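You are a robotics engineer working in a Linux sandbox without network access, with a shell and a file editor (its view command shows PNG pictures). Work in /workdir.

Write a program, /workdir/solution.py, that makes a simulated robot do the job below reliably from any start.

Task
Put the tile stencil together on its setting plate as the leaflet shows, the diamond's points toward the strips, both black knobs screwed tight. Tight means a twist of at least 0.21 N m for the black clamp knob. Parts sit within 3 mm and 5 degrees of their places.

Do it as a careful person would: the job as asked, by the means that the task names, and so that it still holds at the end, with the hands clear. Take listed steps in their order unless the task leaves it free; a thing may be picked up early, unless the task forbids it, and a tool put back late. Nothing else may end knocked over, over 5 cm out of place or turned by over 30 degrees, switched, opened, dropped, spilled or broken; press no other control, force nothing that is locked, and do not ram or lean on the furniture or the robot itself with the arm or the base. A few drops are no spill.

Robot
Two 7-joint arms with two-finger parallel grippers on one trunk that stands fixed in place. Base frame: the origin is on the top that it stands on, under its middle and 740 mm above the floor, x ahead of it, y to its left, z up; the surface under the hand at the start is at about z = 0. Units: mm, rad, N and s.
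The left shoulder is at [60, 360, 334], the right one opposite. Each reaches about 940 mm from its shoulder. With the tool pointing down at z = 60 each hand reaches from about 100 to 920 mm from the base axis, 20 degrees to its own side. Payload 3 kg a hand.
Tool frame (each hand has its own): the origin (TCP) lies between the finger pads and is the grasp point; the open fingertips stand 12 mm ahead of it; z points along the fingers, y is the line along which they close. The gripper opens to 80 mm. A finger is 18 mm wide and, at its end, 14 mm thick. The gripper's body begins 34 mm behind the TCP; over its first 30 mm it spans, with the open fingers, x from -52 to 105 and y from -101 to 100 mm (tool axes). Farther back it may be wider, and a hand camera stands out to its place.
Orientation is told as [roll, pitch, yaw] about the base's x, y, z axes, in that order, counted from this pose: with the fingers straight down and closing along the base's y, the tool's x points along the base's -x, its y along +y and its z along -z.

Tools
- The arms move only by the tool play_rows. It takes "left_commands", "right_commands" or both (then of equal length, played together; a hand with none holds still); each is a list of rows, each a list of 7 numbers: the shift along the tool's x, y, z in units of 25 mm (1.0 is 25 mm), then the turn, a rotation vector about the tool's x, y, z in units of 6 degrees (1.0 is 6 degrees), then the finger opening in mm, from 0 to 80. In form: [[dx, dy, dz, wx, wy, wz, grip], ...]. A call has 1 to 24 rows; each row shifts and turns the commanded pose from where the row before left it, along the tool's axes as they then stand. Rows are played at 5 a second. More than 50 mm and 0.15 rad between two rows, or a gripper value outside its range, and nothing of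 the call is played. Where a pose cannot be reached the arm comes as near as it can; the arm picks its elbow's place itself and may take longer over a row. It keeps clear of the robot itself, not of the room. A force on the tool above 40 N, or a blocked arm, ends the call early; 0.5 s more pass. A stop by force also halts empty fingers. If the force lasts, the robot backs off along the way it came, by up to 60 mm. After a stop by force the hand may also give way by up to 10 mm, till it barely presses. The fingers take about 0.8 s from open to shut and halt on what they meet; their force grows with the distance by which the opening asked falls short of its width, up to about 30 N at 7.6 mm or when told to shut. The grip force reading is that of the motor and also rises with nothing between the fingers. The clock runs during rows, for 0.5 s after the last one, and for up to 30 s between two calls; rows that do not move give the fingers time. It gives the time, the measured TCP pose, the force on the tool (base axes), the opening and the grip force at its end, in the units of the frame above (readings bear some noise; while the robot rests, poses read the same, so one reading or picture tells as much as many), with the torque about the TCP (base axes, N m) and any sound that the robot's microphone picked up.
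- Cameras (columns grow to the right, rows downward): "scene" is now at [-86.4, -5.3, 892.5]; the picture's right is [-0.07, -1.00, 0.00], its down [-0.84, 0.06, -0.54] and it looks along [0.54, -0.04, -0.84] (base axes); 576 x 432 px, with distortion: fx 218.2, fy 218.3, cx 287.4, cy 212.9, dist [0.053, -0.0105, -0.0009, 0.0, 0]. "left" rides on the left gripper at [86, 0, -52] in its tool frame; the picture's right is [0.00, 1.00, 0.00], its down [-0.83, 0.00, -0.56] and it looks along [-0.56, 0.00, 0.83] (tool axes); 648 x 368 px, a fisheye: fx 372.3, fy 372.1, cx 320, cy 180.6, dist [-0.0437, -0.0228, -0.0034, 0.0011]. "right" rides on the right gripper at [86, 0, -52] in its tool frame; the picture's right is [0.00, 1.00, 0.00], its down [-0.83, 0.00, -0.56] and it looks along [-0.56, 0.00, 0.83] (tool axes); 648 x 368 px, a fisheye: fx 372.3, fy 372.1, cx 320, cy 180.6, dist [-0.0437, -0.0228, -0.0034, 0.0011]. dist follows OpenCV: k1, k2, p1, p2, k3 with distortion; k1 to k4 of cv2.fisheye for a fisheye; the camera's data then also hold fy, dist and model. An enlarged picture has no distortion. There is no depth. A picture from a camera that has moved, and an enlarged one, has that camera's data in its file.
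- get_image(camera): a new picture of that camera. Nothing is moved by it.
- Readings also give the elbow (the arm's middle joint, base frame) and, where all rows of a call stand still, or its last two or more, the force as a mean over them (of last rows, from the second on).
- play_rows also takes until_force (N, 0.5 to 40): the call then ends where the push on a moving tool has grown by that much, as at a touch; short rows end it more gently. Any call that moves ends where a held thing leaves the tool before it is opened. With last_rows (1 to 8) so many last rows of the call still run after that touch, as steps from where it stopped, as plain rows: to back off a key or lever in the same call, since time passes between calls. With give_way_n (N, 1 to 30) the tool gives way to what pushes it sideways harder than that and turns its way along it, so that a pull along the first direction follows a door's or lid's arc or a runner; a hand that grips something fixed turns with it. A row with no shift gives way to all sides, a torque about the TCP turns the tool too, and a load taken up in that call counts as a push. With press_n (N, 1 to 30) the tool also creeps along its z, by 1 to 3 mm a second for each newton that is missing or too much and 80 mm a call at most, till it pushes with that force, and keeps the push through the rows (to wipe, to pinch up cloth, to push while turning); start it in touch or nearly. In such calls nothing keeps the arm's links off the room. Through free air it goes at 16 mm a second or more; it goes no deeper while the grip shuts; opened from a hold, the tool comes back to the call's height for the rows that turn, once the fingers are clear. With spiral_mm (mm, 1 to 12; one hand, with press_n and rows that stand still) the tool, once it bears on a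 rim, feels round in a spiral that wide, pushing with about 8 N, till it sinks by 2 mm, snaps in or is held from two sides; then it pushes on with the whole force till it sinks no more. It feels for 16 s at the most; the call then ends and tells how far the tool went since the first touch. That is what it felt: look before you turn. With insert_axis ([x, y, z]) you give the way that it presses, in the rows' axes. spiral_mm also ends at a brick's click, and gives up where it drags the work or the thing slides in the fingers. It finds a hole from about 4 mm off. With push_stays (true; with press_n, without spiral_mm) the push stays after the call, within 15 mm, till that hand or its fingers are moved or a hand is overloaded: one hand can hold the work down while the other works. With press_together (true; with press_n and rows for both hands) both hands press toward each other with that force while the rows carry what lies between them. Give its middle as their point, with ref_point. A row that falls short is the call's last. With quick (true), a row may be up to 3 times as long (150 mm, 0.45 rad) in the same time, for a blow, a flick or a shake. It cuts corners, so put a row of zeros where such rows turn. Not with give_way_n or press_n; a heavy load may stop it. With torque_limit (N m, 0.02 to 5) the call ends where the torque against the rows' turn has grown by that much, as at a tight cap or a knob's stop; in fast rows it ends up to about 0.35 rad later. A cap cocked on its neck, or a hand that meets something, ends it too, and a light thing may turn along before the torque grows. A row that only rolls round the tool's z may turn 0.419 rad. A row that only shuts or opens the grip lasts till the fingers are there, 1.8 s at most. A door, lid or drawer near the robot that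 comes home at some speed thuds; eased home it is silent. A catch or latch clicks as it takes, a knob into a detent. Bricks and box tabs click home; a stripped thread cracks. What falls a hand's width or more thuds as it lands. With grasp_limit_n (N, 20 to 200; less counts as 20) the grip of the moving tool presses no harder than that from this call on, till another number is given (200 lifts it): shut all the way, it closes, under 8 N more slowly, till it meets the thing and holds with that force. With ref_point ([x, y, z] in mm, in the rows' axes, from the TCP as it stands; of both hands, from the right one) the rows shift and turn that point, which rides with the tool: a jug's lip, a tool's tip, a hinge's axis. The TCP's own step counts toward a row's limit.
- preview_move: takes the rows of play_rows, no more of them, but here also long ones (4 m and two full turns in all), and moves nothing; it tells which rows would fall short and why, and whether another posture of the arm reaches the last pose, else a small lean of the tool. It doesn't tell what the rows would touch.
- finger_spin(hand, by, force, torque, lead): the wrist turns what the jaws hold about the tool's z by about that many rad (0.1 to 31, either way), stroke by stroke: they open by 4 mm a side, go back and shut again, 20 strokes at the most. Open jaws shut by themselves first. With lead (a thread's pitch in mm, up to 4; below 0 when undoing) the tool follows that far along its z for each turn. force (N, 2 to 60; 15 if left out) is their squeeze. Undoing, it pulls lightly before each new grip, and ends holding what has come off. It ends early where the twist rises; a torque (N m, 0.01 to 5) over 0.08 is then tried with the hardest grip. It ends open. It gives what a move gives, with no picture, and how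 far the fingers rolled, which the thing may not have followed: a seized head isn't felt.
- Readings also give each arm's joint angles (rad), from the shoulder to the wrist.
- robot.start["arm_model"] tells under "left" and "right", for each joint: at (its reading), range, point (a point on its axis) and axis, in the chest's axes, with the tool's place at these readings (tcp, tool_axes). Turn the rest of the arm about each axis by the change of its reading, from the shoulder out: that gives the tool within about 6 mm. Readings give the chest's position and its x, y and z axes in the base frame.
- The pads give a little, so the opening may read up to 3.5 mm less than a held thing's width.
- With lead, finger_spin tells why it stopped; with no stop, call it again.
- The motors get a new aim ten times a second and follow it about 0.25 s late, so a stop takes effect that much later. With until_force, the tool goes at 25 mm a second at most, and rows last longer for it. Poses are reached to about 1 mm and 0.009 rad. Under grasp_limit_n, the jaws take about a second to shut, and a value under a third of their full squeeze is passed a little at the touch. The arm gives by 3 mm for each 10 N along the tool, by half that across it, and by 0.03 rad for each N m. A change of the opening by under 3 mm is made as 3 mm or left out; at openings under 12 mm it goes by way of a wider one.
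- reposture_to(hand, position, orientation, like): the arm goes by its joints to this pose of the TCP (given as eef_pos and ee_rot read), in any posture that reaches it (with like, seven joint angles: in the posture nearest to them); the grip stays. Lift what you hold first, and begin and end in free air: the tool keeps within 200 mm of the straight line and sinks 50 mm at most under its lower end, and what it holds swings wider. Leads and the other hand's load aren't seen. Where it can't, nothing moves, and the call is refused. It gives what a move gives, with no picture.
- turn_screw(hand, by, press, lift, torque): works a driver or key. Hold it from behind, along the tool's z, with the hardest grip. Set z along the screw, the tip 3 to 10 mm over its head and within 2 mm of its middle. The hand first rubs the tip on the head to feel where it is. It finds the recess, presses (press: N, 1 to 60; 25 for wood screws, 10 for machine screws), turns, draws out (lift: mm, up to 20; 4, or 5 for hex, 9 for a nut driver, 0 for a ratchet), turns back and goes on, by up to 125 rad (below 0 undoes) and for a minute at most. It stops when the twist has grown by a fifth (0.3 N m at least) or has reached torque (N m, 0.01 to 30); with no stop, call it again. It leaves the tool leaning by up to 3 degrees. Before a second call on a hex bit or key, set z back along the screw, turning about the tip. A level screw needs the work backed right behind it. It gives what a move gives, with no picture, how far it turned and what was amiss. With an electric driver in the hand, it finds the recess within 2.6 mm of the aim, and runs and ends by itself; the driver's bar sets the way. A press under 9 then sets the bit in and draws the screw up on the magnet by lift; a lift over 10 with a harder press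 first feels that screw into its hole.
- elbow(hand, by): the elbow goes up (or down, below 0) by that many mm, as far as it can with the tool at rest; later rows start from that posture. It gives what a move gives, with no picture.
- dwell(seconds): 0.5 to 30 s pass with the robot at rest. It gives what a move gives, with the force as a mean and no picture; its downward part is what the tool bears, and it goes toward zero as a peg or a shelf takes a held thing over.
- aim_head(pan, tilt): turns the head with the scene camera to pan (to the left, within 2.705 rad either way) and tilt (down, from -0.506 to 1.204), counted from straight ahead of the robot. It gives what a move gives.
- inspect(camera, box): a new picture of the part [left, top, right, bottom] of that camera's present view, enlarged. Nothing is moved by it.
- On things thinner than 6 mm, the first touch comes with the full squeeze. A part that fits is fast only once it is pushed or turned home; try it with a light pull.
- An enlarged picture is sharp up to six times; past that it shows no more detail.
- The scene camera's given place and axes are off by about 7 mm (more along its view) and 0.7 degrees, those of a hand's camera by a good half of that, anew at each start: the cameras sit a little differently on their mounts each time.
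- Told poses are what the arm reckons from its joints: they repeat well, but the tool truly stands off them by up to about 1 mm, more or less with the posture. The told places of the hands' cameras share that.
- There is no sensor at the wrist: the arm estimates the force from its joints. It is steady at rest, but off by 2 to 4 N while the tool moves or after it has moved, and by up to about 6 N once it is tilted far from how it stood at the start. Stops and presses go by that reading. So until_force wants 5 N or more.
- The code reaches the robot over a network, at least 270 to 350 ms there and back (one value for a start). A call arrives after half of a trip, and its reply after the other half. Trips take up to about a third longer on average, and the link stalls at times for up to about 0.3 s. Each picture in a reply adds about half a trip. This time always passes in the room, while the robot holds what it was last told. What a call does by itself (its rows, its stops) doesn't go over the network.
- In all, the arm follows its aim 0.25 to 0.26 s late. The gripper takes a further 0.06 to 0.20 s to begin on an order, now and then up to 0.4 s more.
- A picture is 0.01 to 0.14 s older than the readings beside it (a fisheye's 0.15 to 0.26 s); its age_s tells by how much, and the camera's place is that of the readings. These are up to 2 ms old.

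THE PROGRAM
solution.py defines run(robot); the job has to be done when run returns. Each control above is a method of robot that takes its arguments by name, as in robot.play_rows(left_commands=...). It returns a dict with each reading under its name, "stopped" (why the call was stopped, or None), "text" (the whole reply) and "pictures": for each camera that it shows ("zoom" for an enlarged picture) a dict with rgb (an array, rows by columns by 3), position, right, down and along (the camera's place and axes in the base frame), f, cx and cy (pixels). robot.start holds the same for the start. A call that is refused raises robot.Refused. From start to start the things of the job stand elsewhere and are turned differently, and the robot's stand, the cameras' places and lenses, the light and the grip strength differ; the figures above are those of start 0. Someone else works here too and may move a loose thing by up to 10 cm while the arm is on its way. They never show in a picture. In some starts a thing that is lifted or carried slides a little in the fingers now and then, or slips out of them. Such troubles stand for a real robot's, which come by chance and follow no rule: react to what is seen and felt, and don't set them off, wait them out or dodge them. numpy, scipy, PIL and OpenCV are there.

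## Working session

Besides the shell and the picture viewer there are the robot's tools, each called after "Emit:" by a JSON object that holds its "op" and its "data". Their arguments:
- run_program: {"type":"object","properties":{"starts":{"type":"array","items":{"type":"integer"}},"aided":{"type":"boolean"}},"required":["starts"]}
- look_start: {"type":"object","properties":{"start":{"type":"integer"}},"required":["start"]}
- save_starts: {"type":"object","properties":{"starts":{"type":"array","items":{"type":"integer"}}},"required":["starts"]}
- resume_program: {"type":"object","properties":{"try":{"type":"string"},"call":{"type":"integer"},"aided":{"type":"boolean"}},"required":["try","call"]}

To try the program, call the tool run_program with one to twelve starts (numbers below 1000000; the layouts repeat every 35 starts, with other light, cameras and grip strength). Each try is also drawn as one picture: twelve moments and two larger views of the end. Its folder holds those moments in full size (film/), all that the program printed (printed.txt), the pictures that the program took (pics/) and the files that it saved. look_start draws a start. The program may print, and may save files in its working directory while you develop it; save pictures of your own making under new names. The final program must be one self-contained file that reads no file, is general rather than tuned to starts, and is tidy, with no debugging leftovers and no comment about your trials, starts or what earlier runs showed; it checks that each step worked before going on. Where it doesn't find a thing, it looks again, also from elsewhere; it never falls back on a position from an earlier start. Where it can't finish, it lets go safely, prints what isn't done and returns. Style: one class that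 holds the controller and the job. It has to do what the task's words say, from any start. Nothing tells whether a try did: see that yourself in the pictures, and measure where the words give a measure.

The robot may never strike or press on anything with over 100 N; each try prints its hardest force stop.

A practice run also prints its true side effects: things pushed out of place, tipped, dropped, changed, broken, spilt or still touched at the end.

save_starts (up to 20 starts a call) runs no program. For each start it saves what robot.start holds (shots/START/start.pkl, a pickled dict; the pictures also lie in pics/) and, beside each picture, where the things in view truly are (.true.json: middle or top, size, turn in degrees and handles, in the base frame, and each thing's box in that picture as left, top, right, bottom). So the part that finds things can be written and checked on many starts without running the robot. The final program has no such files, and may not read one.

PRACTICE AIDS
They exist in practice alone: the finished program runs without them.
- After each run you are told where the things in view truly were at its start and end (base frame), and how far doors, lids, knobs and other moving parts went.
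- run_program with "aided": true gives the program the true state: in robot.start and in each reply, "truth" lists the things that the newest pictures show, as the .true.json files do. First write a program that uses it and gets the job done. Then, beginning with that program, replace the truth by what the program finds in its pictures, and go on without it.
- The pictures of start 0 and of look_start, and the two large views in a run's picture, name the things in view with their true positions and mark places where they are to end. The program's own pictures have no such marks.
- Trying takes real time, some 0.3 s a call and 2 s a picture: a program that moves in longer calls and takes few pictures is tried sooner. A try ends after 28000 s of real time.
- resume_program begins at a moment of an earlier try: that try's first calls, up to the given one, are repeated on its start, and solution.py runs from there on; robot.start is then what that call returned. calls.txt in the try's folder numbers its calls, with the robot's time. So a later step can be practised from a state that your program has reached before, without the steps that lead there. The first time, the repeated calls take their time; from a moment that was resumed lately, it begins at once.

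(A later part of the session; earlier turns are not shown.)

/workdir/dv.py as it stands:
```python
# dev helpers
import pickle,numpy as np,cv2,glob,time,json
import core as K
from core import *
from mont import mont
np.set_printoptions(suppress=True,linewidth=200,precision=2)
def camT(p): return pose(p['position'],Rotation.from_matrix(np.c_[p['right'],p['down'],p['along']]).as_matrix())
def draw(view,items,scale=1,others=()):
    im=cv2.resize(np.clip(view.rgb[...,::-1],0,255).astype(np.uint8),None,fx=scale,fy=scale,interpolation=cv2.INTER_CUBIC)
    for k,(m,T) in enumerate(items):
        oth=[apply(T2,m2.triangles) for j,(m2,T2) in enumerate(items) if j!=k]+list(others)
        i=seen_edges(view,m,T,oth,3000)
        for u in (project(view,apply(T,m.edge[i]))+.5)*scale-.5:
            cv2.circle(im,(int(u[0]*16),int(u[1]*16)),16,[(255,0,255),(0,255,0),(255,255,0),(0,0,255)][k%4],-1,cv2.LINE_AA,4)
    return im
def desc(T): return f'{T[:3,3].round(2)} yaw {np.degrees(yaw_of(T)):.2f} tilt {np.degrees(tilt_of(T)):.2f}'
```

```bash
cd /workdir; cat src/10_geom.py src/20_models.py src/30_vision.py; cat ev.sh lg.sh lk.py t15.py
```

```text
"""Assembles the tile stencil on its setting plate.

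Parts are found by colour and shape, and measured by fitting the edges of their
models to the pictures. Lengths are in mm, angles in rad, poses are 4 x 4 matrices.
"""
import heapq
import itertools
from types import SimpleNamespace as Record

import cv2
import numpy as np
from scipy.optimize import least_squares
from scipy.spatial import cKDTree
from scipy.spatial.transform import Rotation

# ---------------------------------------------------------------- poses

X, Y, Z = np.eye(3)
TOOL_DOWN = np.diag([-1.0, 1.0, -1.0])
inv = np.linalg.inv
norm = np.linalg.norm


def turn(vector):
    return cv2.Rodrigues(np.asarray(vector, float))[0]


def turn_of(rotation):
    return Rotation.from_matrix(rotation[:3, :3]).as_rotvec()


def pose(place=(0, 0, 0), rotation=None):
    result = np.eye(4)
    result[:3, 3] = place
    if rotation is not None:
        result[:3, :3] = rotation
    return result


def flat(x, y, z, yaw=0.0):
    return pose((x, y, z), turn(Z * yaw))


def apply(transform, points):
    return np.asarray(points) @ transform[:3, :3].T + transform[:3, 3]


def unit(vectors):
    return vectors / np.maximum(norm(vectors, axis=-1, keepdims=True), 1e-9)


def yaw_of(transform):
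    return np.arctan2(transform[1, 0], transform[0, 0])


def tilt_of(transform):
    return np.arccos(np.clip(transform[2, 2], -1, 1))


def nudged(transform, step, centre):
    """Shifts a pose by step[:3] and turns it by step[3:] about a centre, in base axes."""
    rotation = turn(step[3:])
    return pose(centre + step[:3] - rotation @ centre, rotation) @ transform


def offset(a, b, point):
    """The shift of a point of the body, and the body's turn, from pose a to pose b."""
    return np.r_[apply(b, point) - apply(a, point), turn_of(b @ inv(a))]


def apart(a, b):
    """The distance and the angle between two poses."""
    change = inv(a) @ b
    return norm(change[:3, 3]), norm(turn_of(change))


def alike(a, b, distance, angle):
    return max(np.divide(apart(a, b), (distance, angle))) < 1


def raised(transform, height):
    return pose(Z * height) @ transform


def covariance(axes, spreads):
    """Three spreads of place and three of turn along the axes of a pose, as a covariance in base axes."""
    both = np.kron(np.eye(2), axes[:3, :3])
    return both @ np.diag(np.square(spreads)) @ both.T


def blend(a, b, share):
    rotation = a[:3, :3] @ turn(turn_of(inv(a) @ b) * share)
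    return pose(a[:3, 3] + share * (b[:3, 3] - a[:3, 3]), rotation)


# ---------------------------------------------------------------- shapes

def prism(outline, low, high, place=np.eye(4)):
    """The faces of an outline drawn out along z."""
    outline = np.array(outline, float)
    if cv2.contourArea(outline.astype(np.float32), True) < 0:
        outline = outline[::-1]
    bottom, top = (np.c_[outline, np.full(len(outline), z)] for z in (low, high))
    sides = [np.array([bottom[i - 1], bottom[i], top[i], top[i - 1]]) for i in range(len(outline))]
    return [apply(place, face) for face in [bottom[::-1], top] + sides]


def block(xs, ys, zs):
    return prism([(xs[0], ys[0]), (xs[1], ys[0]), (xs[1], ys[1]), (xs[0], ys[1])], *zs)


def wall(outline, near, far, yaw=0.0):
    """An upright outline in x and z that fills y from near to far, then turned about z."""
    return prism(outline, -far, -near, flat(0, 0, 0, yaw) @ pose(rotation=turn(X * np.pi / 2)))


def lathe(profile, sides, x=0.0, phase=0.0):
    """The faces of an anticlockwise outline in radius and height, swept round z."""
    angles = phase + np.arange(sides) * 2 * np.pi / sides
    rims = [np.c_[x + r * np.cos(angles), r * np.sin(angles), np.full(sides, z)] for r, z in profile]
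    faces = []
    for k, i in itertools.product(range(len(rims)), range(sides)):
        faces.append(np.array([rims[k - 1][i - 1], rims[k - 1][i], rims[k][i], rims[k][i - 1]]))
    return faces


def triangles_of(face, normal):
    """Cuts a flat polygon into triangles by clipping its ears."""
    corners, result = list(face), []
    while len(corners) > 3:
        for i in range(len(corners)):
            ear = np.array([corners[i - 2], corners[i - 1], corners[i]])
            inward = np.cross(normal, np.roll(ear, -1, 0) - ear)
            depth = np.array(corners) @ inward.T - (inward * ear).sum(1)
            covered = (depth > -1e-6).all(1) & ((np.abs(depth) < 1e-6).sum(1) < 2)
            if inward[0] @ (ear[2] - ear[0]) > 1e-6 and not covered.any():
                break
        result.append(ear)
        del corners[i - 1]
    return result + [np.array(corners)]


def mesh(*pieces, spacing=2.0, least=1):
    """Triangles, edge samples and surface samples of (colour, faces) pieces."""
    triangles, colours, edges = [], [], []
    for colour, faces in pieces:
        sides = {}
        for face in faces:
            face = face[norm(face - np.roll(face, 1, 0), axis=1) > 1e-6]
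            if len(face) < 3:
                continue
            normal = unit(np.cross(face, np.roll(face, -1, 0)).sum(0))
            cut = triangles_of(face, normal)
            triangles += cut
            colours += [colour] * len(cut)
            for a, b in zip(face, np.roll(face, -1, 0)):
                sides.setdefault(tuple(sorted((tuple(a.round(3)), tuple(b.round(3))))), []).append(normal)
        for ends, normals in sides.items():
            a, b = np.array(ends)
            bend = normals[0] @ normals[-1]
            if bend < 0.9999:
                count = max(least, round(norm(b - a) / spacing))
                edges += [np.r_[a + (b - a) * (i + 0.5) / count, unit(b - a), normals[0], normals[-1], bend < 0.8]
                          for i in range(count)]
    triangles, edges = np.array(triangles), np.array(edges)
    across = np.cross(triangles[:, 1] - triangles[:, 0], triangles[:, 2] - triangles[:, 0])
    area = np.cumsum(norm(across, axis=1)) / 2
    count = int(area[-1] / (1.5 * spacing) ** 2)
    owner = np.searchsorted(area, (np.arange(count) + 0.5) * area[-1] / count)
    u, v = np.sqrt(np.arange(count) * 0.7548777 % 1), np.arange(count) * 0.5698403 % 1
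    skin = np.einsum('nk,nkd->nd', np.c_[1 - u, u * (1 - v), u * v], triangles[owner])
    corners = np.unique(triangles.reshape(-1, 3).round(3), axis=0)
    centre = (corners.min(0) + corners.max(0)) / 2
    return Record(triangles=triangles, colours=np.array(colours), edge=edges[:, :3], tangent=edges[:, 3:6],
                  flanks=edges[:, 6:12].reshape(-1, 2, 3), sharp=edges[:, 12] > 0, skin=skin,
                  skin_normal=unit(across)[owner], skin_colour=np.array(colours)[owner],
                  cloud=np.r_[skin, edges[:, :3]], corners=corners, centre=centre,
                  radius=norm(corners - centre, axis=1).max())


# ---------------------------------------------------------------- the kit

HEIGHT = 22.0        # of the frame, the strips, the rings and the diamond
PLATE_TOP = 6.0
STRIP_AT = 24.0      # from the stencil's middle to a strip
CELL_AT = 48.25      # from the stencil's middle to a corner cell
STUD_AT = 88.0
STUD_TOP = 38.0
BAR = 4.0            # thickness of the handle's bar
KNOB_TOP = 19.0
BOARD_TOP = 12.0


def notches(level, floor):
    """The outline of two chamfered notches in an edge at z = level, from -x to +x."""
    lead = level + 1.25 * np.sign(floor - level)
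    shape = [(-3.1, level), (-1.9, lead), (-1.9, floor), (1.9, floor), (1.9, lead), (3.1, level)]
    return [(x + side * STRIP_AT, z) for side in (-1, 1) for x, z in shape]


def strip_faces(tab, lower, upper):
    end = [(69.3, 0), (70.5, 1.2), (70.5, tab), (75, tab), (75, HEIGHT)]
    return wall(lower + end + upper[::-1] + [(-x, z) for x, z in end[::-1]], -1.5, 1.5)


def frame_pieces():
    pieces = []
    for side in (0, np.pi):
        for yaw, half, floor in ((side, 75, 14.7), (side + np.pi / 2, 71, 6.7)):
            outline = [(half, HEIGHT), (half, 0), (-half, 0), (-half, HEIGHT)] + notches(HEIGHT, floor)
            pieces.append(('brass', wall(outline, 71, 75, yaw)))
        sign = np.cos(side)
        pieces.append(('brass', block((75 * sign, 98 * sign), (-9.9, 9.9), (15.5, HEIGHT))))
        stud = [(0, HEIGHT), (3, HEIGHT), (3, STUD_TOP - 1.5), (2, STUD_TOP), (0, STUD_TOP)]
        pieces.append(('white', lathe(stud, 16, STUD_AT * sign)))
    return pieces


def plate_pieces():
    pieces = [('white', block((-105, 105), (-105, 105), (0, PLATE_TOP)))]
    lug = [(76, PLATE_TOP), (87, PLATE_TOP), (87, 14), (78.2, 14), (76, 11.5)]
    for quarter, at in itertools.product(range(4), (-56.1, 56.1)):
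        pieces.append(('white', wall(lug, at - 9, at + 9, quarter * np.pi / 2)))
    return pieces


def handle_pieces():
    pieces = [('brass', block((-98, 98), (-9.85, 9.85), (0.2, BAR)))]
    grip = [(0, BAR), (9, BAR), (9, 16), (14, 24.5), (14, 45), (10, 50), (0, 50)]
    pieces.append(('brass', lathe(grip, 20)))
    for side in (-1, 1):
        pieces.append(('black', lathe([(0, BAR - 0.1), (3.6, BAR - 0.1), (3.6, BAR + 0.01), (0, BAR + 0.01)], 16, side * STUD_AT)))
    return pieces


def tube(outer, inner, low, high, sides, phase=0.0):
    return lathe([(inner, low), (outer, low), (outer, high), (inner, high)], sides, phase=phase)


MODELS = {
    'board': mesh(('board', block((-165, 165), (-420, 420), (0, BOARD_TOP))), spacing=5.0),
    'leaflet': mesh(('white', wall([(0, 0), (1, 0), (154, 265), (153, 265)], -210, 210)), spacing=5.0),
    'holder': mesh(*[('brass', block((x - 8, x + 8), (y - 3, y + 3), (0, 7))) for x in (-50, 50) for y in (-5, 5)]),
    'plate': mesh(*plate_pieces()),
    'frame': mesh(*frame_pieces()),
    'brass strip': mesh(('brass', strip_faces(7.0, [], notches(HEIGHT, 10.7))), spacing=2.0, least=4),
    'copper strip': mesh(('copper', strip_faces(15.0, notches(0, 11.3), [])), spacing=2.0, least=4),
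    'ring': mesh(('brass', tube(22, 19.35, 0, HEIGHT, 32)), spacing=1.5),
    'diamond': mesh(('copper', tube(15.5 * 2 ** 0.5, 12.55 * 2 ** 0.5, 0, HEIGHT, 4, np.pi / 4)), spacing=1.5),
    'handle': mesh(*handle_pieces(), spacing=1.5),
    'knob': mesh(('black', tube(14, 3.4, 8, KNOB_TOP, 12)), ('brass', tube(8, 3.4, 0, 8, 16)), spacing=1.0),
}


# ---------------------------------------------------------------- pictures

def make_view(picture, camera, blockers=()):
    """A picture with the pose of its camera and the triangles that block its sight."""
    rgb = picture['rgb'].astype(np.float32)
    corner = 1.0 if picture.get('model') == 'fisheye' else 0.5
    return Record(rgb=cv2.GaussianBlur(rgb, (0, 0), 0.7), camera=camera, eye=camera[:3, 3],
                  focal=np.array([picture['f'], picture.get('fy', picture['f'])]),
                  middle=np.array([picture['cx'], picture['cy']]) - corner, size=np.array(rgb.shape[1::-1]),
                  lens=picture.get('model'), dist=picture.get('dist'), blockers=list(blockers), colours=None)


def camera_of(picture):
    axes = np.c_[picture['right'], picture['down'], picture['along']]
    return pose(picture['position'], Rotation.from_matrix(axes).as_matrix())


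def stitched(pictures):
    """Joins enlarged pictures of one camera at rest, evening out their exposure."""
    focal = np.mean([p['f'] for p in pictures])
    spans = [(np.array([(0, 0), p['rgb'].shape[1::-1]]) - (p['cx'], p['cy'])) * focal / p['f'] for p in pictures]
    low, high = np.min(spans, (0, 1)), np.max(spans, (0, 1))
    size = tuple((high - low).astype(int))
    total = np.zeros((*size[::-1], 4), np.float32)
    for picture, span in zip(pictures, spans):
        scale = focal / picture['f']
        warp = np.c_[np.eye(2) * scale, span[0] - low + (scale - 1) / 2]
        layer = np.dstack([picture['rgb'], np.ones(picture['rgb'].shape[:2])]).astype(np.float32)
        layer = cv2.warpAffine(layer, warp, size)
        shared = (layer[..., 3] > 0.99) & (total[..., 3] > 0.99)
        if shared.any():
            layer[..., :3] *= np.median((total[shared, :3] / total[shared, 3:] + 1) / (layer[shared, :3] + 1), 0)
        total += layer
    return dict(pictures[0], rgb=total[..., :3] / np.maximum(total[..., 3:], 1e-3), f=focal, cx=-low[0], cy=-low[1])


def project(view, points):
    local = (points - view.eye) @ view.camera[:3, :3]
    plane = local[..., :2] / np.maximum(local[..., 2:], 1.0)
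    if view.lens == 'fisheye':
        radius = np.maximum(norm(plane, axis=-1, keepdims=True), 1e-9)
        angle = np.arctan(radius)
        plane = plane * angle * np.polyval([*view.dist[::-1], 1], np.minimum(angle, 1.2) ** 2) / radius
    elif view.lens:
        squared = np.minimum((plane ** 2).sum(-1, keepdims=True), 4.0)
        plane = plane * np.polyval([view.dist[1], view.dist[0], 1], squared)
    return plane * view.focal + view.middle


def in_picture(view, pixels, margin=3):
    return ((pixels > margin) & (pixels < view.size - 1 - margin)).all(-1)


def sample(image, pixels):
    """Image values at a two-dimensional array of pixel places."""
    return cv2.remap(image, pixels.astype(np.float32), None, cv2.INTER_LINEAR, borderMode=cv2.BORDER_REPLICATE)


def hidden(eye, points, triangles):
    """Which of the points lie behind one of the triangles, seen from the eye."""
    rays = (points - eye).astype(np.float32)
    if not len(rays):
        return np.zeros(0, bool)
    a, b, c = (triangles - eye).astype(np.float32).transpose(1, 0, 2)
    normal = np.cross(b - a, c - a)
    front = (normal * a).sum(1) < 0
    a, b, c, normal = a[front], b[front], c[front], normal[front]
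    rays *= 1 - 0.5 / norm(rays, axis=1, keepdims=True)
    hit = rays @ normal.T < (normal * a).sum(1)
    for first, second in ((a, b), (b, c), (c, a)):
        hit &= rays @ np.cross(first, second).T <= 0
    return hit.any(1)


def thinned(items, most):
    return items[np.linspace(0, len(items) - 1, min(most, len(items))).astype(int)]


def seen_edges(view, model, place, others, most=600):
    """The indices of the model's edge samples that the view shows."""
    points = apply(place, model.edge)
    facing = np.einsum('nkd,nd->nk', model.flanks, (view.eye - points) @ place[:3, :3]) > 0
    keep = np.where(model.sharp, facing.any(1), facing[:, 0] != facing[:, 1])
    chosen = thinned(np.flatnonzero(keep & in_picture(view, project(view, points))), most)
    triangles = np.concatenate([apply(place, model.triangles), *others, *view.blockers])
    return chosen[~hidden(view.eye, points[chosen], triangles)]


def edge_matches(view, model, place, others, reach):
    """For each visible edge sample, the picture's strongest edges within reach (mm) across it."""
    chosen = seen_edges(view, model, place, others)
    if len(chosen) < 8:
        return None
    points = apply(place, model.edge[chosen])
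    pixels = project(view, points)
    along = unit(project(view, points + 0.1 * model.tangent[chosen] @ place[:3, :3].T) - pixels)
    across = along[:, ::-1] * (1, -1)
    scale = view.focal[0] / norm(points - view.eye, axis=1)
    half = int(np.clip(2 * reach * np.median(scale), 8, 120))
    line = pixels[:, None] + across[:, None] * (np.arange(-half - 2, half + 3) / 2)[None, :, None]
    profile = sum(sample(view.rgb, line + along[:, None] * shift) for shift in (-1.5, 0, 1.5)) / 3
    slope = norm(profile[:, 4:] - profile[:, :-4], axis=2)
    left, peak, right = slope[:, :-2], slope[:, 1:-1], slope[:, 2:]
    contrast = peak / (25 + profile[:, 3:-3].mean(2))
    strength = np.where((peak > left) & (peak >= right), contrast ** 2 / (contrast ** 2 + 0.15 ** 2), 0)
    strength *= np.minimum(1, 3 * peak / (peak.max(1, keepdims=True) + 1e-6))
    shift = (np.arange(1 - half, half) + (left - right) / np.minimum(2 * (left + right - 2 * peak), -1e-6)) / 2
    best = np.argsort(-strength, axis=1)[:, :4]
    return Record(view=view, local=model.edge[chosen], across=across, scale=scale,
                  target=(pixels * across).sum(1)[:, None] + np.take_along_axis(shift, best, 1),
                  strength=np.take_along_axis(strength, best, 1))


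def fit(model, place, views, others, reach, sigma, prior=None):
    """Moves a model until its edges lie on those of the pictures.

    sigma tells how far it may stand off the prior pose: six spreads in base axes, or their
    covariance. The result holds the pose and the share of edges that were met.
    """
    prior = place if prior is None else prior
    stiffness = inv(sigma if np.ndim(sigma) == 2 else np.diag(np.square(sigma)))
    result = Record(pose=place, met=0.0, count=0, information=np.zeros((6, 6)))
    for widths in (reach * np.geomspace(0.6, 0.2, 6), reach * np.geomspace(0.25, 0.03, 7)):
        matches = [m for m in (edge_matches(v, model, place, others, 2 * widths[0]) for v in views) if m]
        if not matches:
            return result
        for width in widths:
            centre = apply(place, model.centre)
            information, pull, met = np.zeros((6, 6)), np.zeros(6), []
            for m in matches:
                points = apply(place, m.local)
                spots = (project(m.view, points + 0.1 * np.eye(4, 3, -1)[:, None]) * m.across).sum(2)
                slope = (spots[1:] - spots[0]).T / 0.1
                jacobian = np.c_[slope, np.cross(points - centre, slope)]
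                miss = m.target - spots[0][:, None]
                spread = np.hypot(width * m.scale, 0.6)
                weight = m.strength * np.exp(-0.5 * (miss / spread[:, None]) ** 2)
                weight /= (0.2 + weight.sum(1, keepdims=True)) * 9 * spread[:, None] ** 2
                information += jacobian.T @ (jacobian * weight.sum(1)[:, None])
                pull += jacobian.T @ (weight * miss).sum(1)
                met.append((m.strength * np.exp(-0.5 * (miss / np.hypot(0.2 * m.scale, 0.6)[:, None]) ** 2)).max(1))
            step = np.linalg.solve(information + stiffness, pull + stiffness @ offset(place, prior, model.centre))
            place = nudged(place, step, centre)
        met = np.concatenate(met)
        result = Record(pose=place, met=met.mean(), count=len(met), information=information)
    return result
#!/bin/bash
# ev.sh run:start  = events only
r=$(printf "%03d_start%s" ${1%:*} ${1#*:})
grep -E "PROVOKED|held thing left|= hand_over|RAISED|= locate.*(err [3-9]|err [1-9][0-9]| t[1-9][0-9]+$)|measure_twice|passed its limit|Traceback|Error|feel_round|press_home [lr]|tighten [lr]|REFUSED" /workdir/runs/$r/log.txt | grep -Ev "(travel|insert|install|line_up|examine|measure_hold) RAISED.*(left the tool)|(insert|install|line_up|examine|take) RAISED.*(seen in|not where)|install RAISED.*(no way|missed|met some|not go in|through)" | awk -v a=${2:-0} -v b=${3:-99999} '$1+0>=a && $1+0<=b' | sed -E 's/ +/ /g; s/brass strip/B/g; s/copper strip/C/g; s/RAISED Setback//; s/; the commanded.*//; s/\[[0-9.]+s\]//; s/play_rows stopped in//; s/(\.[0-9])([,) ])/\2/g' | cut -c1-${W:-110}
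#!/bin/bash
# lg.sh run:start t0 t1 [exclude-regex]
r=$(printf "%03d_start%s" ${1%:*} ${1#*:})
awk -v a=$2 -v b=$3 '$1+0>=a && $1+0<=b' /workdir/runs/$r/log.txt | grep -Ev "${4:-zzzz}" | sed -E 's/ +/ /g; s/ -> None//; s/\[[0-9]+\.\.[^]]*\]//; s/\[\([^]]*\)\]//; s/brass strip/B/g; s/copper strip/C/g; s/measure_hold (left|right)/mh/; s/measure_base [a-z]*\([^)]*\)/mb/; s/(look (left|right) -> view[0-9]+ call [0-9]+).*q/\1 q/' | cut -c1-${W:-170}
# view logged looks: python3 lk.py run out cols scale n...
from dv import *
import sys
def RUN(r):
    a,b=str(r).split(':');return f'{int(a):03d}_start{b}'
def load(run,n):
    d=pickle.load(open(glob.glob(f'/workdir/runs/{RUN(run)}/look{n:03d}.pkl')[0],'rb'))
    a=d['arms'][d['hand']];told=camera_of(d['pic']);tool=told@inv(CAMERA)
    v=make_view(d['pic'],told@a['mount'],[finger_triangles(tool,d['opening'])]);v.tool=tool;v.hand=d['hand']
    d['view']=v;d['arm']=a
    d['T']=[Record(kind=k,model=MODELS[k],pose=(tool@a['hold'] if i==a['load'] else p),placed=pl) for i,(k,p,pl) in enumerate(d['things'])]
    d['load']=d['T'][a['load']] if a['load'] is not None else None
    return Record(**d)
if __name__=='__main__':
    run,out,cols,scale=sys.argv[1],sys.argv[2],int(sys.argv[3]),float(sys.argv[4]);ims=[]
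    for n in sys.argv[5:]:
        over=n.endswith('o');d=load(run,int(n.rstrip('o')))
        im=draw(d.view,[(t.model,t.pose) for t in d.T if t.kind not in('board','leaflet')] if over else [],scale,d.view.blockers)
        if not over: im=cv2.resize(d.pic['rgb'][...,::-1],None,fx=scale,fy=scale,interpolation=cv2.INTER_AREA if scale<1 else cv2.INTER_CUBIC)
        cv2.putText(im,n,(4,14),0,.5,(255,255,255),1);ims.append(im)
    while len(ims)%cols: ims.append(ims[0]*0)
    cv2.imwrite(f'v/{out}.png',np.vstack([np.hstack(ims[i:i+cols]) for i in range(0,len(ims),cols)]))
# replays a logged look: measure_twice on two looks / plans for a part
from lk import *
from hooks import short
def job(d):
    st=pickle.load(open('shots/0/start.pkl','rb'));j=StencilJob(Record(start=st))
    for k,p,pl in d.things:
        t=new_thing(k,p);j.things.append(t)
        if pl: t.seat=min(j.open_seats(k),key=lambda s:apart(j.base_for(k).pose@s[0],p)[0])
    for h in HANDS: j.arms[h].parked=True;j.arms[h].at=forward(j.arms[h],READY)[0];j.state[h+'_joint angles']=READY
    return j
if __name__=='__main__':
    a,b=load('16:36',34),load('16:36',35);j=job(b);th=j.loose('brass strip')[0];t=time.time()
    pl=[f.pose for v in (a.view,b.view) for f in j.sightings(th,v,60)[:2]]
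    r=measure_twice(th.model,pl,[a.view,b.view],triangles_in(t for t in j.resting(th) if t.kind!='board'));print(short(r),apply(r.pose,th.model.centre),time.time()-t)
    for run,kind in (('16:36','copper strip'),('16:39','brass strip'),('15:59','copper strip')):
        n=len(glob.glob(f'runs/{RUN(run)}/look*.pkl'));d=load(run,n);j=job(d)
        th=max(j.loose(kind),key=lambda t:tilt_of(t.pose));th.pose=j.settled(kind,j.sightings(th,d.view,25)[0].pose,d.view.eye,2.5);t=time.time()
        for p in itertools.islice(j.plans([th],j.open_seats(kind)[0]),3): print(short(p),round(time.time()-t,1))
```

```bash
cd /workdir; ./ev.sh 17:46 | cut -c1-200 | head -60
```

```text
 219 # 97  row 7 (left hand): the held thing left the tool
 221 take ('the left arm did not get through: stopped in row 7 (left hand): the held thing left the tool
 290 approach ('found no way to take the B')
 315 approach ('found no way to take the B')
 370 approach ('found no way to take the B')
 390 approach ('found no way to take the B')
 445 approach ('found no way to take the B')
 467 approach ('found no way to take the B')
 521 approach ('found no way to take the B')
 543 approach ('found no way to take the B')
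 595 approach ('found no way to take the B')
 617 approach ('found no way to take the B')
 672 approach ('found no way to take the B')
```

```bash
cd /workdir; ./lg.sh 17:46 195 295; ls runs/017_start46/look*.pkl | wc -l
```

```text
 199.1 reposture right [-2.3 -0.2 0. 1. 0. 1.8 0. ] 
 204.3 reposture left [ 0.2 -0.45 0. 2.4 0. 1.19 0.2 ] 
 208.6 travel left (481.9,449.5,148.8 y90.5 t179.5) -> True 
 208.6 look left -> view22 call 90 q[ 0.2 0. -0.41 2.63 -0.02 0.51 -1.76] F[0.7, 1.7, 1.6] 
 208.6 locate B(412.2,415.0,12.6 y-89.5 t0.5) view22
 208.6 sightings B(412.2,415.0,12.6 y-89.5 t0.5) view22 25 ->  score 0.73 (413.1,414.7,12.8 y-90.0 t0.0) sh0.94 
 208.6 = locate B(412.9,414.2,12.0 y-90.0 t0.0) TRUE err 0.8 y-90 t0 
 208.6 sightings handle(477.4,415.5,12.0 y90.2 t0.4) view22 15 ->  score 0.75 (478.0,414.0,11.7 y90.0 t0.2) sh0.79 [1.2s]
 208.6 observe handle(477.4,415.5,12.0 y90.2 t0.4) view22 handle(478.0,414.2,12.0 y90.0 t0.2) [1.2s]
 208.6 = examine -> B(412.9,414.2,12.0 y-90.0 t0.0) [2.8s]
 208.6 approach B(412.9,414.2,12.0 y-90.0 t0.0) 
 213.7 travel left (412.9,418.2,78.5 y90.0 t180.0)  -> True 
 213.7 = approach -> plan[left B(412.9,414.2,12.0 y-90.0 t0.0) tool(412.9,418.2,33.5 y90.0 t180.0) grasp(-4.0,0.0,21.5 y180.0 t180.0)] 
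 213.7 take plan[left B(412.9,414.2,12.0 y-90.0 t0.0) tool(412.9,418.2,33.5 y90.0 t180.0) grasp(-4.0,0.0,21.5 y180.0 t180.0)]
 217.5 feel left (412.9,418.2,33.5 y90.0 t180.0) -> 1.65 at(412.9,418.2,33.5 y90.0 t180.0) F[0.1, -0.3, 1.9] 
 219.2 set_grip left 0.00 -> 2.50 
 219.2 look left -> view23 call 96 q[ 0.05 0.26 -0.12 2.8 0.37 0.09 -2. ] F[0.2, -0.5, 2.1] 
 219.2 gauge_strip left hold(-3.0,0.0,21.6 y180.0 t180.0) n1 met 0.69 col 0.95 sh 0.60 
 219.2 # 97 play_rows stopped in row 7 (left hand): the held thing left the tool; the commanded pose is now the measured one | 
 221.7 take RAISED Setback('the left arm did not get through: stopped in row 7 (left hand): the held thing left the tool; the commanded pose is now the measured one')
 221.7 install RAISED Setback('the left arm did not get through: stopped in row 7 (left hand): the held thing left the tool; the commanded pose is now the measured one')
 223.2 set_grip left 0.00 -> 0.00 
 225.3 install B 
 229.8 travel left (382.7,411.2,143.1 y-171.0 t180.0) -> True 
 229.8 look left -> view24 call 102 q[-0.09 -0.26 -0.08 2.96 -0.04 0.44 0.03] F[1.6, 2.4, 1.4] 
 229.8 locate B(412.8,416.0,12.1 y-90.0 t0.1) view24
 229.8 sightings B(412.8,416.0,12.1 y-90.0 t0.1) view24 25 ->  score 0.62 (404.5,415.5,14.7 y-89.9 t91.5) sh1.00 [1.1s]
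 229.8 = locate B(404.8,415.6,14.2 y-89.9 t91.5) TRUE err 1.5 y-90 t90 [1.1s]
 229.8 examine B 
 236.7 travel left (316.7,477.6,137.1 y-89.7 t135.4) -> True 
 236.7 look left -> view25 call 105 q[-0.33 -0.07 -0.41 2.76 0.6 1.1 0.38] F[-3.7, 2.3, 2.8] 
 236.7 locate B(247.0,414.5,12.5 y-89.7 t0.4) view25
 236.7 sightings B(247.0,414.5,12.5 y-89.7 t0.4) view25 25 ->  score 0.77 (248.6,414.6,13.3 y-90.0 t0.0) sh0.95 
 236.7 = locate B(248.2,414.4,12.1 y-90.0 t0.0) TRUE err 0.6 y-90 t0 
 236.7 = examine -> B(248.2,414.4,12.1 y-90.0 t0.0) [1.7s]
 236.7 approach B(248.2,414.4,12.1 y-90.0 t0.0) 
 240.9 travel left (248.2,443.2,70.2 y-90.0 t142.5)  -> True 
 240.9 = approach -> plan[left B(248.2,414.4,12.1 y-90.0 t0.0) tool(248.2,415.8,34.4 y-90.0 t142.5) grasp(-1.4,0.0,22.4 y-0.0 t142.5)] 
 240.9 take plan[left B(248.2,414.4,12.1 y-90.0 t0.0) tool(248.2,415.8,34.4 y-90.0 t142.5) grasp(-1.4,0.0,22.4 y-0.0 t142.5)]
 244.8 feel left (248.2,415.8,34.4 y-90.0 t142.5) -> 2.26 at(248.2,415.8,34.4 y-90.0 t142.5) F[-0.4, 1.9, 2.9] 
 246.6 set_grip left 0.00 -> 2.50 
 246.6 look left -> view26 call 111 q[-0.24 0.14 -0.29 2.98 1.04 0.7 0.01] F[0.0, 2.2, 2.8] 
 246.6 gauge_strip left hold(-12.7,0.0,18.4 y-0.1 t142.5) n1 met 0.76 col 0.97 sh 0.60 
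 249.7 look left -> view27 call 113 q[-0.31 -0.07 -0.38 3.02 0.69 0.77 0.24] F[-0.6, 1.8, -0.6] 
 249.7 mh view27 hold(-12.7,-0.0,18.3 y-0.1 t142.5) world(247.3,436.4,53.6 y-89.8 t0.2) n1 met 0.77 col 0.99 sh 0.60 
 249.7 insert left 
 262.4 travel left (329.0,149.1,82.8 y90.1 t142.5)  -> True 
 262.4 line_up left (0.0,24.0,0.0 y0.0 t0.0)
 262.4 look left -> view28 call 118 q[-1.41 -0.31 2.3 2.58 -0.23 0.88 -0.52] F[1.5, -1.2, -0.9] 
 262.4 mh view28 hold(-12.6,0.0,18.4 y-0.1 t142.5) world(329.8,150.0,60.3 y90.5 t0.1) n1 met 0.67 col 0.78 sh 0.60 
 262.4 mb view28 -> True frame(353.5,149.5,18.8 y90.2 t0.2) n1 met 0.71 col 0.81 sh 0.53 
 265.0 look left -> view29 call 120 q[-1.43 -0.38 2.33 2.57 -0.19 0.83 -0.55] F[2.5, -0.9, -0.6] 
 265.0 mh view29 hold(-12.6,0.0,18.4 y-0.1 t142.5) world(329.9,149.9,43.7 y90.0 t0.2) n1 met 0.69 col 0.83 sh 0.60 
 265.0 mb view29 -> True frame(353.7,149.7,18.6 y90.2 t0.2) n1 met 0.70 col 0.83 sh 0.53 
 265.0 = line_up -> True 
 268.0 feel left (329.7,148.5,40.8 y90.1 t142.6) -> 1.38 at(329.7,148.5,40.8 y90.1 t142.6) F[-0.7, -1.0, 3.0] 
 268.0 = insert -> True 
 269.8 set_grip left 15.50 -> 15.50 
 271.6 confirm B(329.7,149.7,18.5 y90.2 t0.1)  left (329.7,148.5,40.8 y90.1 t142.6)
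 275.6 travel left (259.6,101.4,150.0 y90.1 t142.6) -> True 
 275.6 look left -> view30 call 126 q[-1.17 -0.03 2.24 2.56 -0.3 1.17 -0.3 ] F[0.8, -1.0, -1.1] 
 275.6 mb view30 -> True frame(353.4,149.4,18.9 y90.1 t0.2) n1 met 0.65 col 0.86 sh 0.81 
 275.6 measure_in_seat B(329.7,149.7,18.5 y90.2 t0.1)  view30 -> there True h0.7 tw0.0 scores 0.65 0.71 0.71 0.71 0.71 0.71 0.71 0.69 0.70 0.22 0.16 0.19 sh0.98 
 275.6 = confirm -> True 
 275.6 install B 
 275.6 examine B 
 275.6 travel left (363.8,410.5,133.9 y-170.6 t180.0) -> False 
 290.3 travel left (369.3,433.6,133.9 y143.6 t180.0) -> True 
 290.3 look left -> view31 call 130 q[-2.71 0.34 2.32 2.96 -0.55 0.48 -0.49] F[-1.4, 1.0, -0.3] 
 290.3 locate B(404.8,415.6,14.2 y-89.9 t91.5) view31
 290.3 sightings B(404.8,415.6,14.2 y-89.9 t91.5) view31 25 ->  score 0.61 (403.9,416.3,14.7 y-89.9 t90.6) sh1.00 
 290.3 = locate B(404.3,416.0,13.9 y-89.9 t90.6) TRUE err 1.3 y-90 t90 
 290.3 sightings handle(478.0,414.2,12.0 y90.0 t0.2) view31 15 ->  score 0.76 (477.6,414.5,12.1 y90.0 t0.3) sh0.95 [1.2s]
 290.3 observe handle(478.0,414.2,12.0 y90.0 t0.2) view31 handle(477.6,414.5,12.1 y90.0 t0.3) [1.2s]
 290.3 = examine -> B(404.3,416.0,13.9 y-89.9 t90.6) [10.3s]
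 290.3 approach B(404.3,416.0,13.9 y-89.9 t90.6) 
 290.3 approach RAISED Setback('found no way to take the B')
 290.3 install RAISED Setback('found no way to take the B')
 290.3 install B 
 290.3 examine B 
 290.3 travel left (363.2,410.9,133.7 y-170.5 t180.0) -> False 
41
```

```bash
cd /workdir; export OMP_NUM_THREADS=1 OPENBLAS_NUM_THREADS=1; python3 lk.py 17:46 a 2 1 24o 31o
```

```text
(no output)
```

View /workdir/v/a.png

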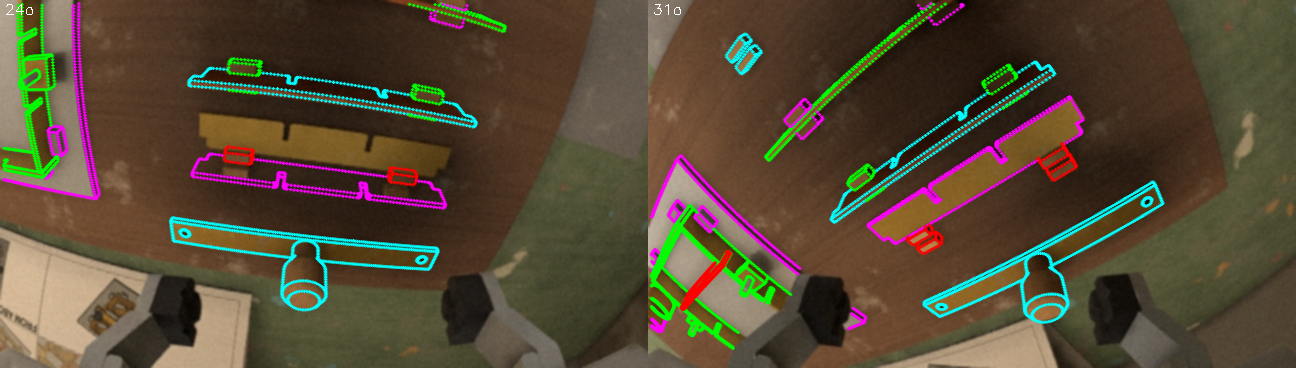

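```bash
cd /workdir; ./ev.sh 17:50 | cut -c1-130 | head -70
```

```text
 167 measure_hold ('the frame is not seen in the fingers')
 198 measure_hold ('the frame is not seen in the fingers')
 346 ## PROVOKED slip B (267,425,217 y-116 t4)
 359 = locate -> None B(260,430,6 y-114 t87) TRUE err 9 y-118 t90 
 411 take ('the right arm did not get through: None')
 418 ## PROVOKED slip B (377,129,76 y-90 t85)
 421 put_down ('the right arm did not get through: the held thing left the tool')
 436 reposture ('the right arm did not get through: stopped (right hand): the arm was blocked (hand on somethi
 436 survey ('the right arm did not get through: stopped (right hand): the arm was blocked (hand on something 
 450 measure_twice score 0.67 (379,126,33 y-90 t90)
 466 measure_twice score 0.71 (379,126,33 y-89 t90)
 509 # 229  row 1 (left hand): the force on the tool passed its limit at 40 N (the readings are from after the
 510 take ('the fingers missed the B')
 530 # 241  row 1 (left hand): the force on the tool passed its limit at 40 N (the readings are from after the
 531 take ('the fingers missed the B')
 612 = hand_over -> left 
 705 ## PROVOKED slip C (354,173,46 y-0 t0)
 716 = locate -> None C(353,165,7 y-0 t0) TRUE err 14 y0 t2 
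 723 locate ('the C is not where it was')
 785 measure_twice score 0.73 (301,414,9 y90 t11)
 785 = locate -> None C(301,414,9 y90 t0) TRUE err 4 y-90 t12 
 815 ## PROVOKED slip C (362,314,87 y41 t1)
 828 = locate -> None C(367,294,0 y-142 t73) TRUE err 15 y-142 t87 
 848 = locate -> None C(373,286,10 y-142 t110) TRUE err 12 y-142 t87 
 848 approach ('found no way to take the C')
 905 # 396  row 1 (right hand): the force on the tool passed its limit at 40 N (the readings are from after th
 907 take ('the fingers missed the C')
 924 # 408  row 1 (right hand): the force on the tool passed its limit at 40 N (the readings are from after th
 925 take ('the fingers missed the C')
1007 = hand_over -> left 
1069 feel_round left (353,173,41 y180 t165) -> 12.45 
1085 feel_round left (352,174,41 y-179 t165) -> 12.46 
1099 feel_round left (352,174,41 y-180 t165) -> 12.86 
1101 insert ('the C would not go in')
1159 feel_round left (357,174,40 y0 t179) -> 12.22 
1177 feel_round left (357,174,40 y0 t179) -> 12.18 
1196 feel_round left (357,173,40 y0 t179) -> 11.75 
1197 insert ('the C would not go in')
1293 feel_round right (356,173,41 y0 t179) -> 10.89 
1319 feel_round right (349,173,41 y-179 t180) -> 10.70 
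1338 feel_round right (349,173,41 y-179 t179) -> 10.58 
1340 insert ('the C would not go in')
1409 feel_round right (349,173,41 y-179 t179) -> 10.19 
1430 feel_round right (358,173,41 y0 t179) -> 10.31 
1454 feel_round right (357,173,41 y0 t179) -> 10.39 
1456 insert ('the C would not go in')
1528 ## PROVOKED slip C (353,174,45 y-179 t0)
1566 ## PROVOKED slip C (397,28,89 y-132 t7)
```

```bash
cd /workdir; W=200 ./lg.sh 17:50 330 535 "sightings|observe|install|= examine|reposture (left|right) \[" | cut -c1-190
```

```text
 333.0 travel left (249.1,443.9,70.3 y-90.0 t142.5)  -> True 
 333.0 = approach -> plan[left B(249.1,415.2,12.2 y-90.0 t0.0) tool(249.1,416.5,34.5 y-90.0 t142.5) grasp(-1.4,0.0,22.4 y-0.0 t142.5)] 
 333.0 take plan[left B(249.1,415.2,12.2 y-90.0 t0.0) tool(249.1,416.5,34.5 y-90.0 t142.5) grasp(-1.4,0.0,22.4 y-0.0 t142.5)]
 336.6 feel left (249.1,416.5,34.5 y-90.0 t142.5) -> 1.58 at(249.1,416.5,34.5 y-90.0 t142.5) F[2.3, 0.5, -1.2] 
 338.7 set_grip left 0.00 -> 2.40 
 338.7 look left -> view32 call 158 q[-0.36 0.14 -0.17 2.98 1.03 0.68 0.02] F[2.3, 0.6, -1.2] 
 338.7 gauge_strip left hold(-12.5,-0.0,19.3 y0.0 t142.8) n1 met 0.80 col 0.98 sh 0.61 
 341.7 look left -> view33 call 160 q[-0.42 -0.07 -0.26 3.02 0.71 0.77 0.24] F[2.6, 0.6, -1.7] 
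 341.7 mh view33 hold(-12.5,-0.1,19.3 y0.0 t142.8) world(248.6,436.8,53.6 y-89.5 t0.1) n1 met 0.76 col 0.90 sh 0.59 
 341.7 insert left 
 346.0 ## PROVOKED slip B (267.9,425.3,217.0 y-116.1 t4.8)
 349.8 travel RAISED Setback('the left arm did not get through: the held thing left the tool')
 349.8 insert RAISED Setback('the left arm did not get through: the held thing left the tool')
 349.8 travel left (237.7,415.8,148.3 y-162.6 t180.0) -> False 
 349.8 travel left (240.0,439.4,148.3 y151.6 t180.0) -> False 
 349.8 travel left (258.5,454.2,148.3 y105.8 t180.0) -> False 
 349.8 travel left (276.7,396.1,148.3 y-70.9 t180.0) -> False 
 349.8 travel left (294.4,412.0,148.3 y-25.1 t180.0) -> False 
 349.8 travel left (295.4,435.2,148.3 y19.8 t180.0) -> False 
 349.8 travel left (205.2,405.5,134.0 y-162.6 t162.8) -> False 
 349.8 travel left (210.0,455.6,134.0 y151.6 t162.8) -> False 
 349.8 travel left (249.2,487.0,134.0 y105.8 t162.8) -> False 
 349.8 travel left (287.9,363.9,134.0 y-70.9 t162.8) -> False 
 359.8 travel left (325.2,397.5,134.0 y-25.1 t162.8) -> True 
 359.8 look left -> view34 call 168 q[-0.17 -0.29 0.11 2.96 -0.17 0.74 -3.51] F[1.1, 1.6, 0.6] 
 359.8 locate B(267.3,425.6,17.4 y-116.6 t4.5) view34
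 359.8 = locate B(260.9,430.0,6.0 y-114.0 t87.0) TRUE err 9.9 y-118 t90 [1.1s]
 359.8 examine B 
 359.8 travel left (222.5,423.4,126.5 y-158.7 t180.0) -> False 
 359.8 travel left (223.2,447.1,126.5 y155.5 t180.0) -> False 
 359.8 travel left (239.1,406.4,126.5 y-112.8 t180.0) -> False 
 359.8 travel left (240.7,463.2,126.5 y109.6 t180.0) -> False 
 359.8 travel left (262.8,406.4,126.5 y-67.0 t180.0) -> False 
 359.8 travel left (279.3,423.5,126.5 y-21.2 t180.0) -> False 
 359.8 travel left (278.8,446.7,126.5 y23.7 t180.0) -> False 
 359.8 travel left (190.8,411.0,112.2 y-158.7 t162.8) -> False 
 359.8 travel left (192.2,461.3,112.2 y155.5 t162.8) -> False 
 359.8 travel left (225.8,375.0,112.2 y-112.8 t162.8) -> False 
 359.8 travel left (229.2,495.3,112.2 y109.6 t162.8) -> False 
 359.8 travel left (276.1,375.1,112.2 y-67.0 t162.8) -> False 
 369.1 travel left (311.1,411.2,112.2 y-21.2 t162.8) -> True 
 369.1 look left -> view35 call 171 q[-0.22 -0.24 0.09 3. -0.21 0.66 -3.47] F[1.7, 0.5, 0.9] 
 369.1 locate B(260.9,430.0,6.0 y-114.0 t87.0) view35
 369.1 = locate B(268.6,426.3,13.7 y-118.2 t89.8) TRUE err 2.0 y-118 t90 [1.3s]
 369.1 approach B(268.6,426.3,13.7 y-118.2 t89.8) 
 390.7 # 176 preview right hand would fall short: row 22 (row 22: the arm would meet the other arm; short by 19.0 mm and 0.017 rad; another posture of the arm reaches the last pose)
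 390.7 travel right (243.3,402.4,70.4 y-118.2 t180.0)  -> False 
 390.7 # 177 preview right hand would fall short: row 22 (row 22: the arm would meet the other arm; short by 37.0 mm and 0.035 rad; another posture of the arm reaches the last pose)
 390.7 travel right (248.5,412.1,70.4 y-118.2 t180.0)  -> False 
 390.7 # 178 preview right hand would fall short: row 22 (row 22: the arm would meet the other arm; short by 9.0 mm and 0.035 rad; another posture of the arm reaches the last pose)
 390.7 travel right (243.3,402.4,70.4 y61.8 t180.0)  -> False 
 390.7 travel right (244.2,404.0,71.1 y-118.2 t172.8)  -> False 
 402.2 travel right (249.4,413.7,71.1 y-118.2 t172.8)  -> True 
 402.2 = approach -> plan[right B(268.6,426.3,13.7 y-118.2 t89.8) tool(252.0,418.6,26.4 y-118.2 t172.8) grasp(14.6,12.7,11.1 y-7.2 t90.2)] [4.3s]
 402.2 take plan[right B(268.6,426.3,13.7 y-118.2 t89.8) tool(252.0,418.6,26.4 y-118.2 t172.8) grasp(14.6,12.7,11.1 y-7.2 t90.2)]
 406.3 feel right (252.2,419.0,23.4 y-118.2 t172.8) -> 1.90 at(252.2,419.0,23.4 y-118.2 t172.8) F[-1.5, -2.1, 4.2] 
 408.1 set_grip right 0.00 -> 21.00 
 411.1 take RAISED Setback('the right arm did not get through: None')
 413.2 put_down right
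 418.0 ## PROVOKED slip B (377.9,129.1,76.5 y-90.1 t85.5)
 421.9 travel RAISED Setback('the right arm did not get through: the held thing left the tool')
 421.9 put_down RAISED Setback('the right arm did not get through: the held thing left the tool')
 423.4 set_grip right 0.00 -> 0.00 
 425.4 survey 
 429.5 # 195 reposture_to stopped (right hand): the arm was blocked (hand on something outside); the commanded pose is now the measured | 
 432.6 # 196 reposture_to stopped (right hand): the arm was blocked (hand on something outside); the commanded pose is now the measured | 
 433.9 # 197 reposture_to stopped (right hand): the arm was blocked (hand on something outside); the commanded pose is now the measured | 
 436.6 reposture RAISED Setback('the right arm did not get through: stopped (right hand): the arm was blocked (hand on something outside); the commanded pose is now the measured one')
 436.6 survey RAISED Setback('the right arm did not get through: stopped (right hand): the arm was blocked (hand on something outside); the commanded pose is now the measured one')
 445.2 travel left (343.3,147.2,134.4 y143.1 t180.0) -> True 
 445.2 look left -> view36 call 201 q[ 0.44 -0.15 0.22 2.87 0.07 0.42 -0.04] F[1.1, -0.5, 0.7] 
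 445.2 locate B(378.6,129.0,13.6 y-89.7 t85.6) view36
 450.9 travel left (387.3,150.1,153.8 y51.2 t180.0) -> True 
 450.9 look left -> view37 call 204 q[ 0.56 -0.12 0.01 2.76 0.01 0.5 -1.68] F[1.4, 1.1, 0.6] 
 450.9 measure_twice score 0.67 (379.5,126.2,33.5 y-90.0 t90.5)
 450.9 = locate B(379.5,126.2,33.5 y-90.0 t90.5) TRUE err 0.6 y-90 t90 [7.0s]
 450.9 examine B 
 460.9 travel left (368.4,147.8,112.8 y90.0 t180.0) -> True 
 460.9 look left -> view38 call 207 q[ 0.53 -0.02 0.07 2.81 0.01 0.35 -0.98] F[1.9, 0.3, -0.1] 
 460.9 locate B(379.5,126.2,33.5 y-90.0 t90.5) view38
 466.9 travel left (338.1,121.6,153.6 y-171.3 t180.0) -> True 
 466.9 look left -> view39 call 210 q[ 0.45 -0.19 0.29 2.83 0.11 0.5 0.79] F[1.3, -0.2, 0.1] 
 466.9 measure_twice score 0.71 (379.2,126.0,33.4 y-89.9 t90.7)
 466.9 = locate B(379.2,126.0,33.4 y-89.9 t90.7) TRUE err 0.3 y-90 t90 [7.6s]
 466.9 approach B(379.2,126.0,33.4 y-89.9 t90.7) 
 479.2 travel left (368.2,147.5,82.6 y90.1 t180.0)  -> True 
 479.2 = approach -> plan[left B(379.2,126.0,33.4 y-89.9 t90.7) tool(368.2,147.5,37.6 y90.1 t180.0) grasp(-20.5,8.3,10.9 y169.4 t89.3)] 
 479.2 take plan[left B(379.2,126.0,33.4 y-89.9 t90.7) tool(368.2,147.5,37.6 y90.1 t180.0) grasp(-20.5,8.3,10.9 y169.4 t89.3)]
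 483.2 feel left (368.2,147.5,34.6 y90.1 t180.0) -> 1.39 at(368.2,147.5,34.6 y90.1 t180.0) F[3.0, -1.7, 1.3] 
 485.0 set_grip left 0.00 -> 21.60 
 487.9 insert left 
 487.9 = insert -> False 
 487.9 put_down left
 491.4 travel left (372.7,-98.5,56.7 y90.1 t180.0)  -> True 
 493.9 feel left (372.7,-98.5,26.7 y90.1 t180.0) 6.00 -> 2.08 at(372.7,-98.5,26.7 y90.1 t180.0) F[1.4, -0.7, 2.0] 
 495.7 set_grip left 34.60 -> 34.60 
 497.6 examine B 
 500.1 travel left (372.8,-174.2,115.9 y90.1 t180.0) -> True 
 500.1 look left -> view40 call 224 q[ 0.87 0.52 0.17 1.96 -0.14 0.69 -0.43] F[2.5, 0.3, 0.6] 
 500.1 locate B(383.7,-120.1,22.5 y-89.9 t90.7) view40
 500.1 = locate B(383.2,-120.4,13.6 y-89.7 t88.7) TRUE err 0.6 y-90 t90 
 500.1 approach B(383.2,-120.4,13.6 y-89.7 t88.7) 
 505.6 travel left (371.9,-65.5,70.2 y90.3 t180.0)  -> True 
 505.6 = approach -> plan[left B(383.2,-120.4,13.6 y-89.7 t88.7) tool(371.9,-65.5,25.2 y90.3 t180.0) grasp(-55.0,11.5,11.3 y179.9 t91.3)] [1.7s]
 505.6 take plan[left B(383.2,-120.4,13.6 y-89.7 t88.7) tool(371.9,-65.5,25.2 y90.3 t180.0) grasp(-55.0,11.5,11.3 y179.9 t91.3)]
 509.5 feel left (371.9,-65.5,22.2 y90.3 t180.0) -> 2.54 at(371.9,-65.5,22.2 y90.3 t180.0) F[0.6, 1.6, 5.3] 
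 509.5 # 229 play_rows stopped in row 1 (left hand): the force on the tool passed its limit at 40 N (the readings are from after the | 
 510.7 set_grip left 0.00 -> 30.80 
 510.7 take RAISED Setback('the fingers missed the B')
 512.3 set_grip left 43.80 -> 43.80 
 515.7 set_grip left 43.90 -> 43.90 
 517.5 examine B 
 521.5 travel left (372.0,-76.5,100.2 y90.3 t180.0) -> True 
 521.5 look left -> view41 call 236 q[ 0.74 0.37 0.2 2.27 -0.14 0.52 -0.52] F[1.7, 0.3, -0.2] 
 521.5 locate B(383.2,-120.4,13.6 y-89.7 t88.7) view41
 521.5 = locate B(383.8,-122.4,13.8 y-89.5 t90.4) TRUE err 1.0 y-90 t90 [1.2s]
 521.5 approach B(383.8,-122.4,13.8 y-89.5 t90.4) 
 526.9 travel left (372.5,-78.5,70.5 y90.5 t180.0)  -> True 
 526.9 = approach -> plan[left B(383.8,-122.4,13.8 y-89.5 t90.4) tool(372.5,-78.5,25.5 y90.5 t180.0) grasp(-44.0,11.6,10.9 y-179.9 t89.6)] [1.7s]
 526.9 take plan[left B(383.8,-122.4,13.8 y-89.5 t90.4) tool(372.5,-78.5,25.5 y90.5 t180.0) grasp(-44.0,11.6,10.9 y-179.9 t89.6)]
 530.8 feel left (372.5,-78.5,22.5 y90.5 t180.0) -> 2.10 at(372.5,-78.5,22.5 y90.5 t180.0) F[0.1, 0.9, 4.8] 
 530.8 # 241 play_rows stopped in row 1 (left hand): the force on the tool passed its limit at 40 N (the readings are from after the | 
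 531.8 set_grip left 0.00 -> 36.90 
 531.8 take RAISED Setback('the fingers missed the B')
 533.7 set_grip left 49.90 -> 49.90 
```

```bash
cd /workdir; sed -n '186,200p' runs/017_start50/calls.txt | cut -c1-220; W=200 ./ev.sh 17:47 | cut -c1-160; W=200 ./ev.sh 17:45 | cut -c1-160
```

```text
186 411.1 s play_rows
187 413.2 s play_rows
188 414.1 s preview_move
189 418.0 s play_rows
190 419.8 s play_rows
191 421.9 s play_rows
192 423.4 s play_rows
193 425.4 s play_rows
194 429.5 s play_rows
195 432.6 s reposture_to
196 433.9 s reposture_to
197 436.6 s reposture_to
198 441.7 s reposture_to
199 442.1 s preview_move
200 445.2 s play_rows
 298 ## PROVOKED slip B (422,-137,61 y-95 t0)
 524 ## PROVOKED slip ring (480,46,60 y141 t0)
 744 feel_round left (372,122,54 y96 t178) -> -2.54 
 762 travel ('the left arm did not get through: stopped in row 14 (left hand): the arm was blocked (hand on something outside)
 762 examine ('the left arm did not get through: stopped in row 14 (left hand): the arm was blocked (hand on something outside)
 762 # 411  row 2 (left hand): the force on the tool passed its limit at 40 N (the readings are from after the | 
 764 travel ('the left arm did not get through: stopped in row 2 (left hand): the force on the tool passed its limit at 40 N (the readings are from after the st
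 764 examine ('the left arm did not get through: stopped in row 2 (left hand): the force on the tool passed its limit at 40 N (the readings are from after the s
 801 measure_twice score 0.56 (533,422,9 y-61 t9)
 863 take ('the fingers missed the knob')
1137 ## PROVOKED slip knob (368,-52,73 y-111 t0)
 370 # 187  row 6 (left hand): the held thing left the tool
 371 take ('the left arm did not get through: stopped in row 6 (left hand): the held thing left the tool
1020 # 431 reposture_to REFUSED it found no way there; nothing moved
1020 reposture RAISED Refused('it found no way there; nothing moved')
1020 travel RAISED Refused('it found no way there; nothing moved')
1020 examine RAISED Refused('it found no way there; nothing moved')
```

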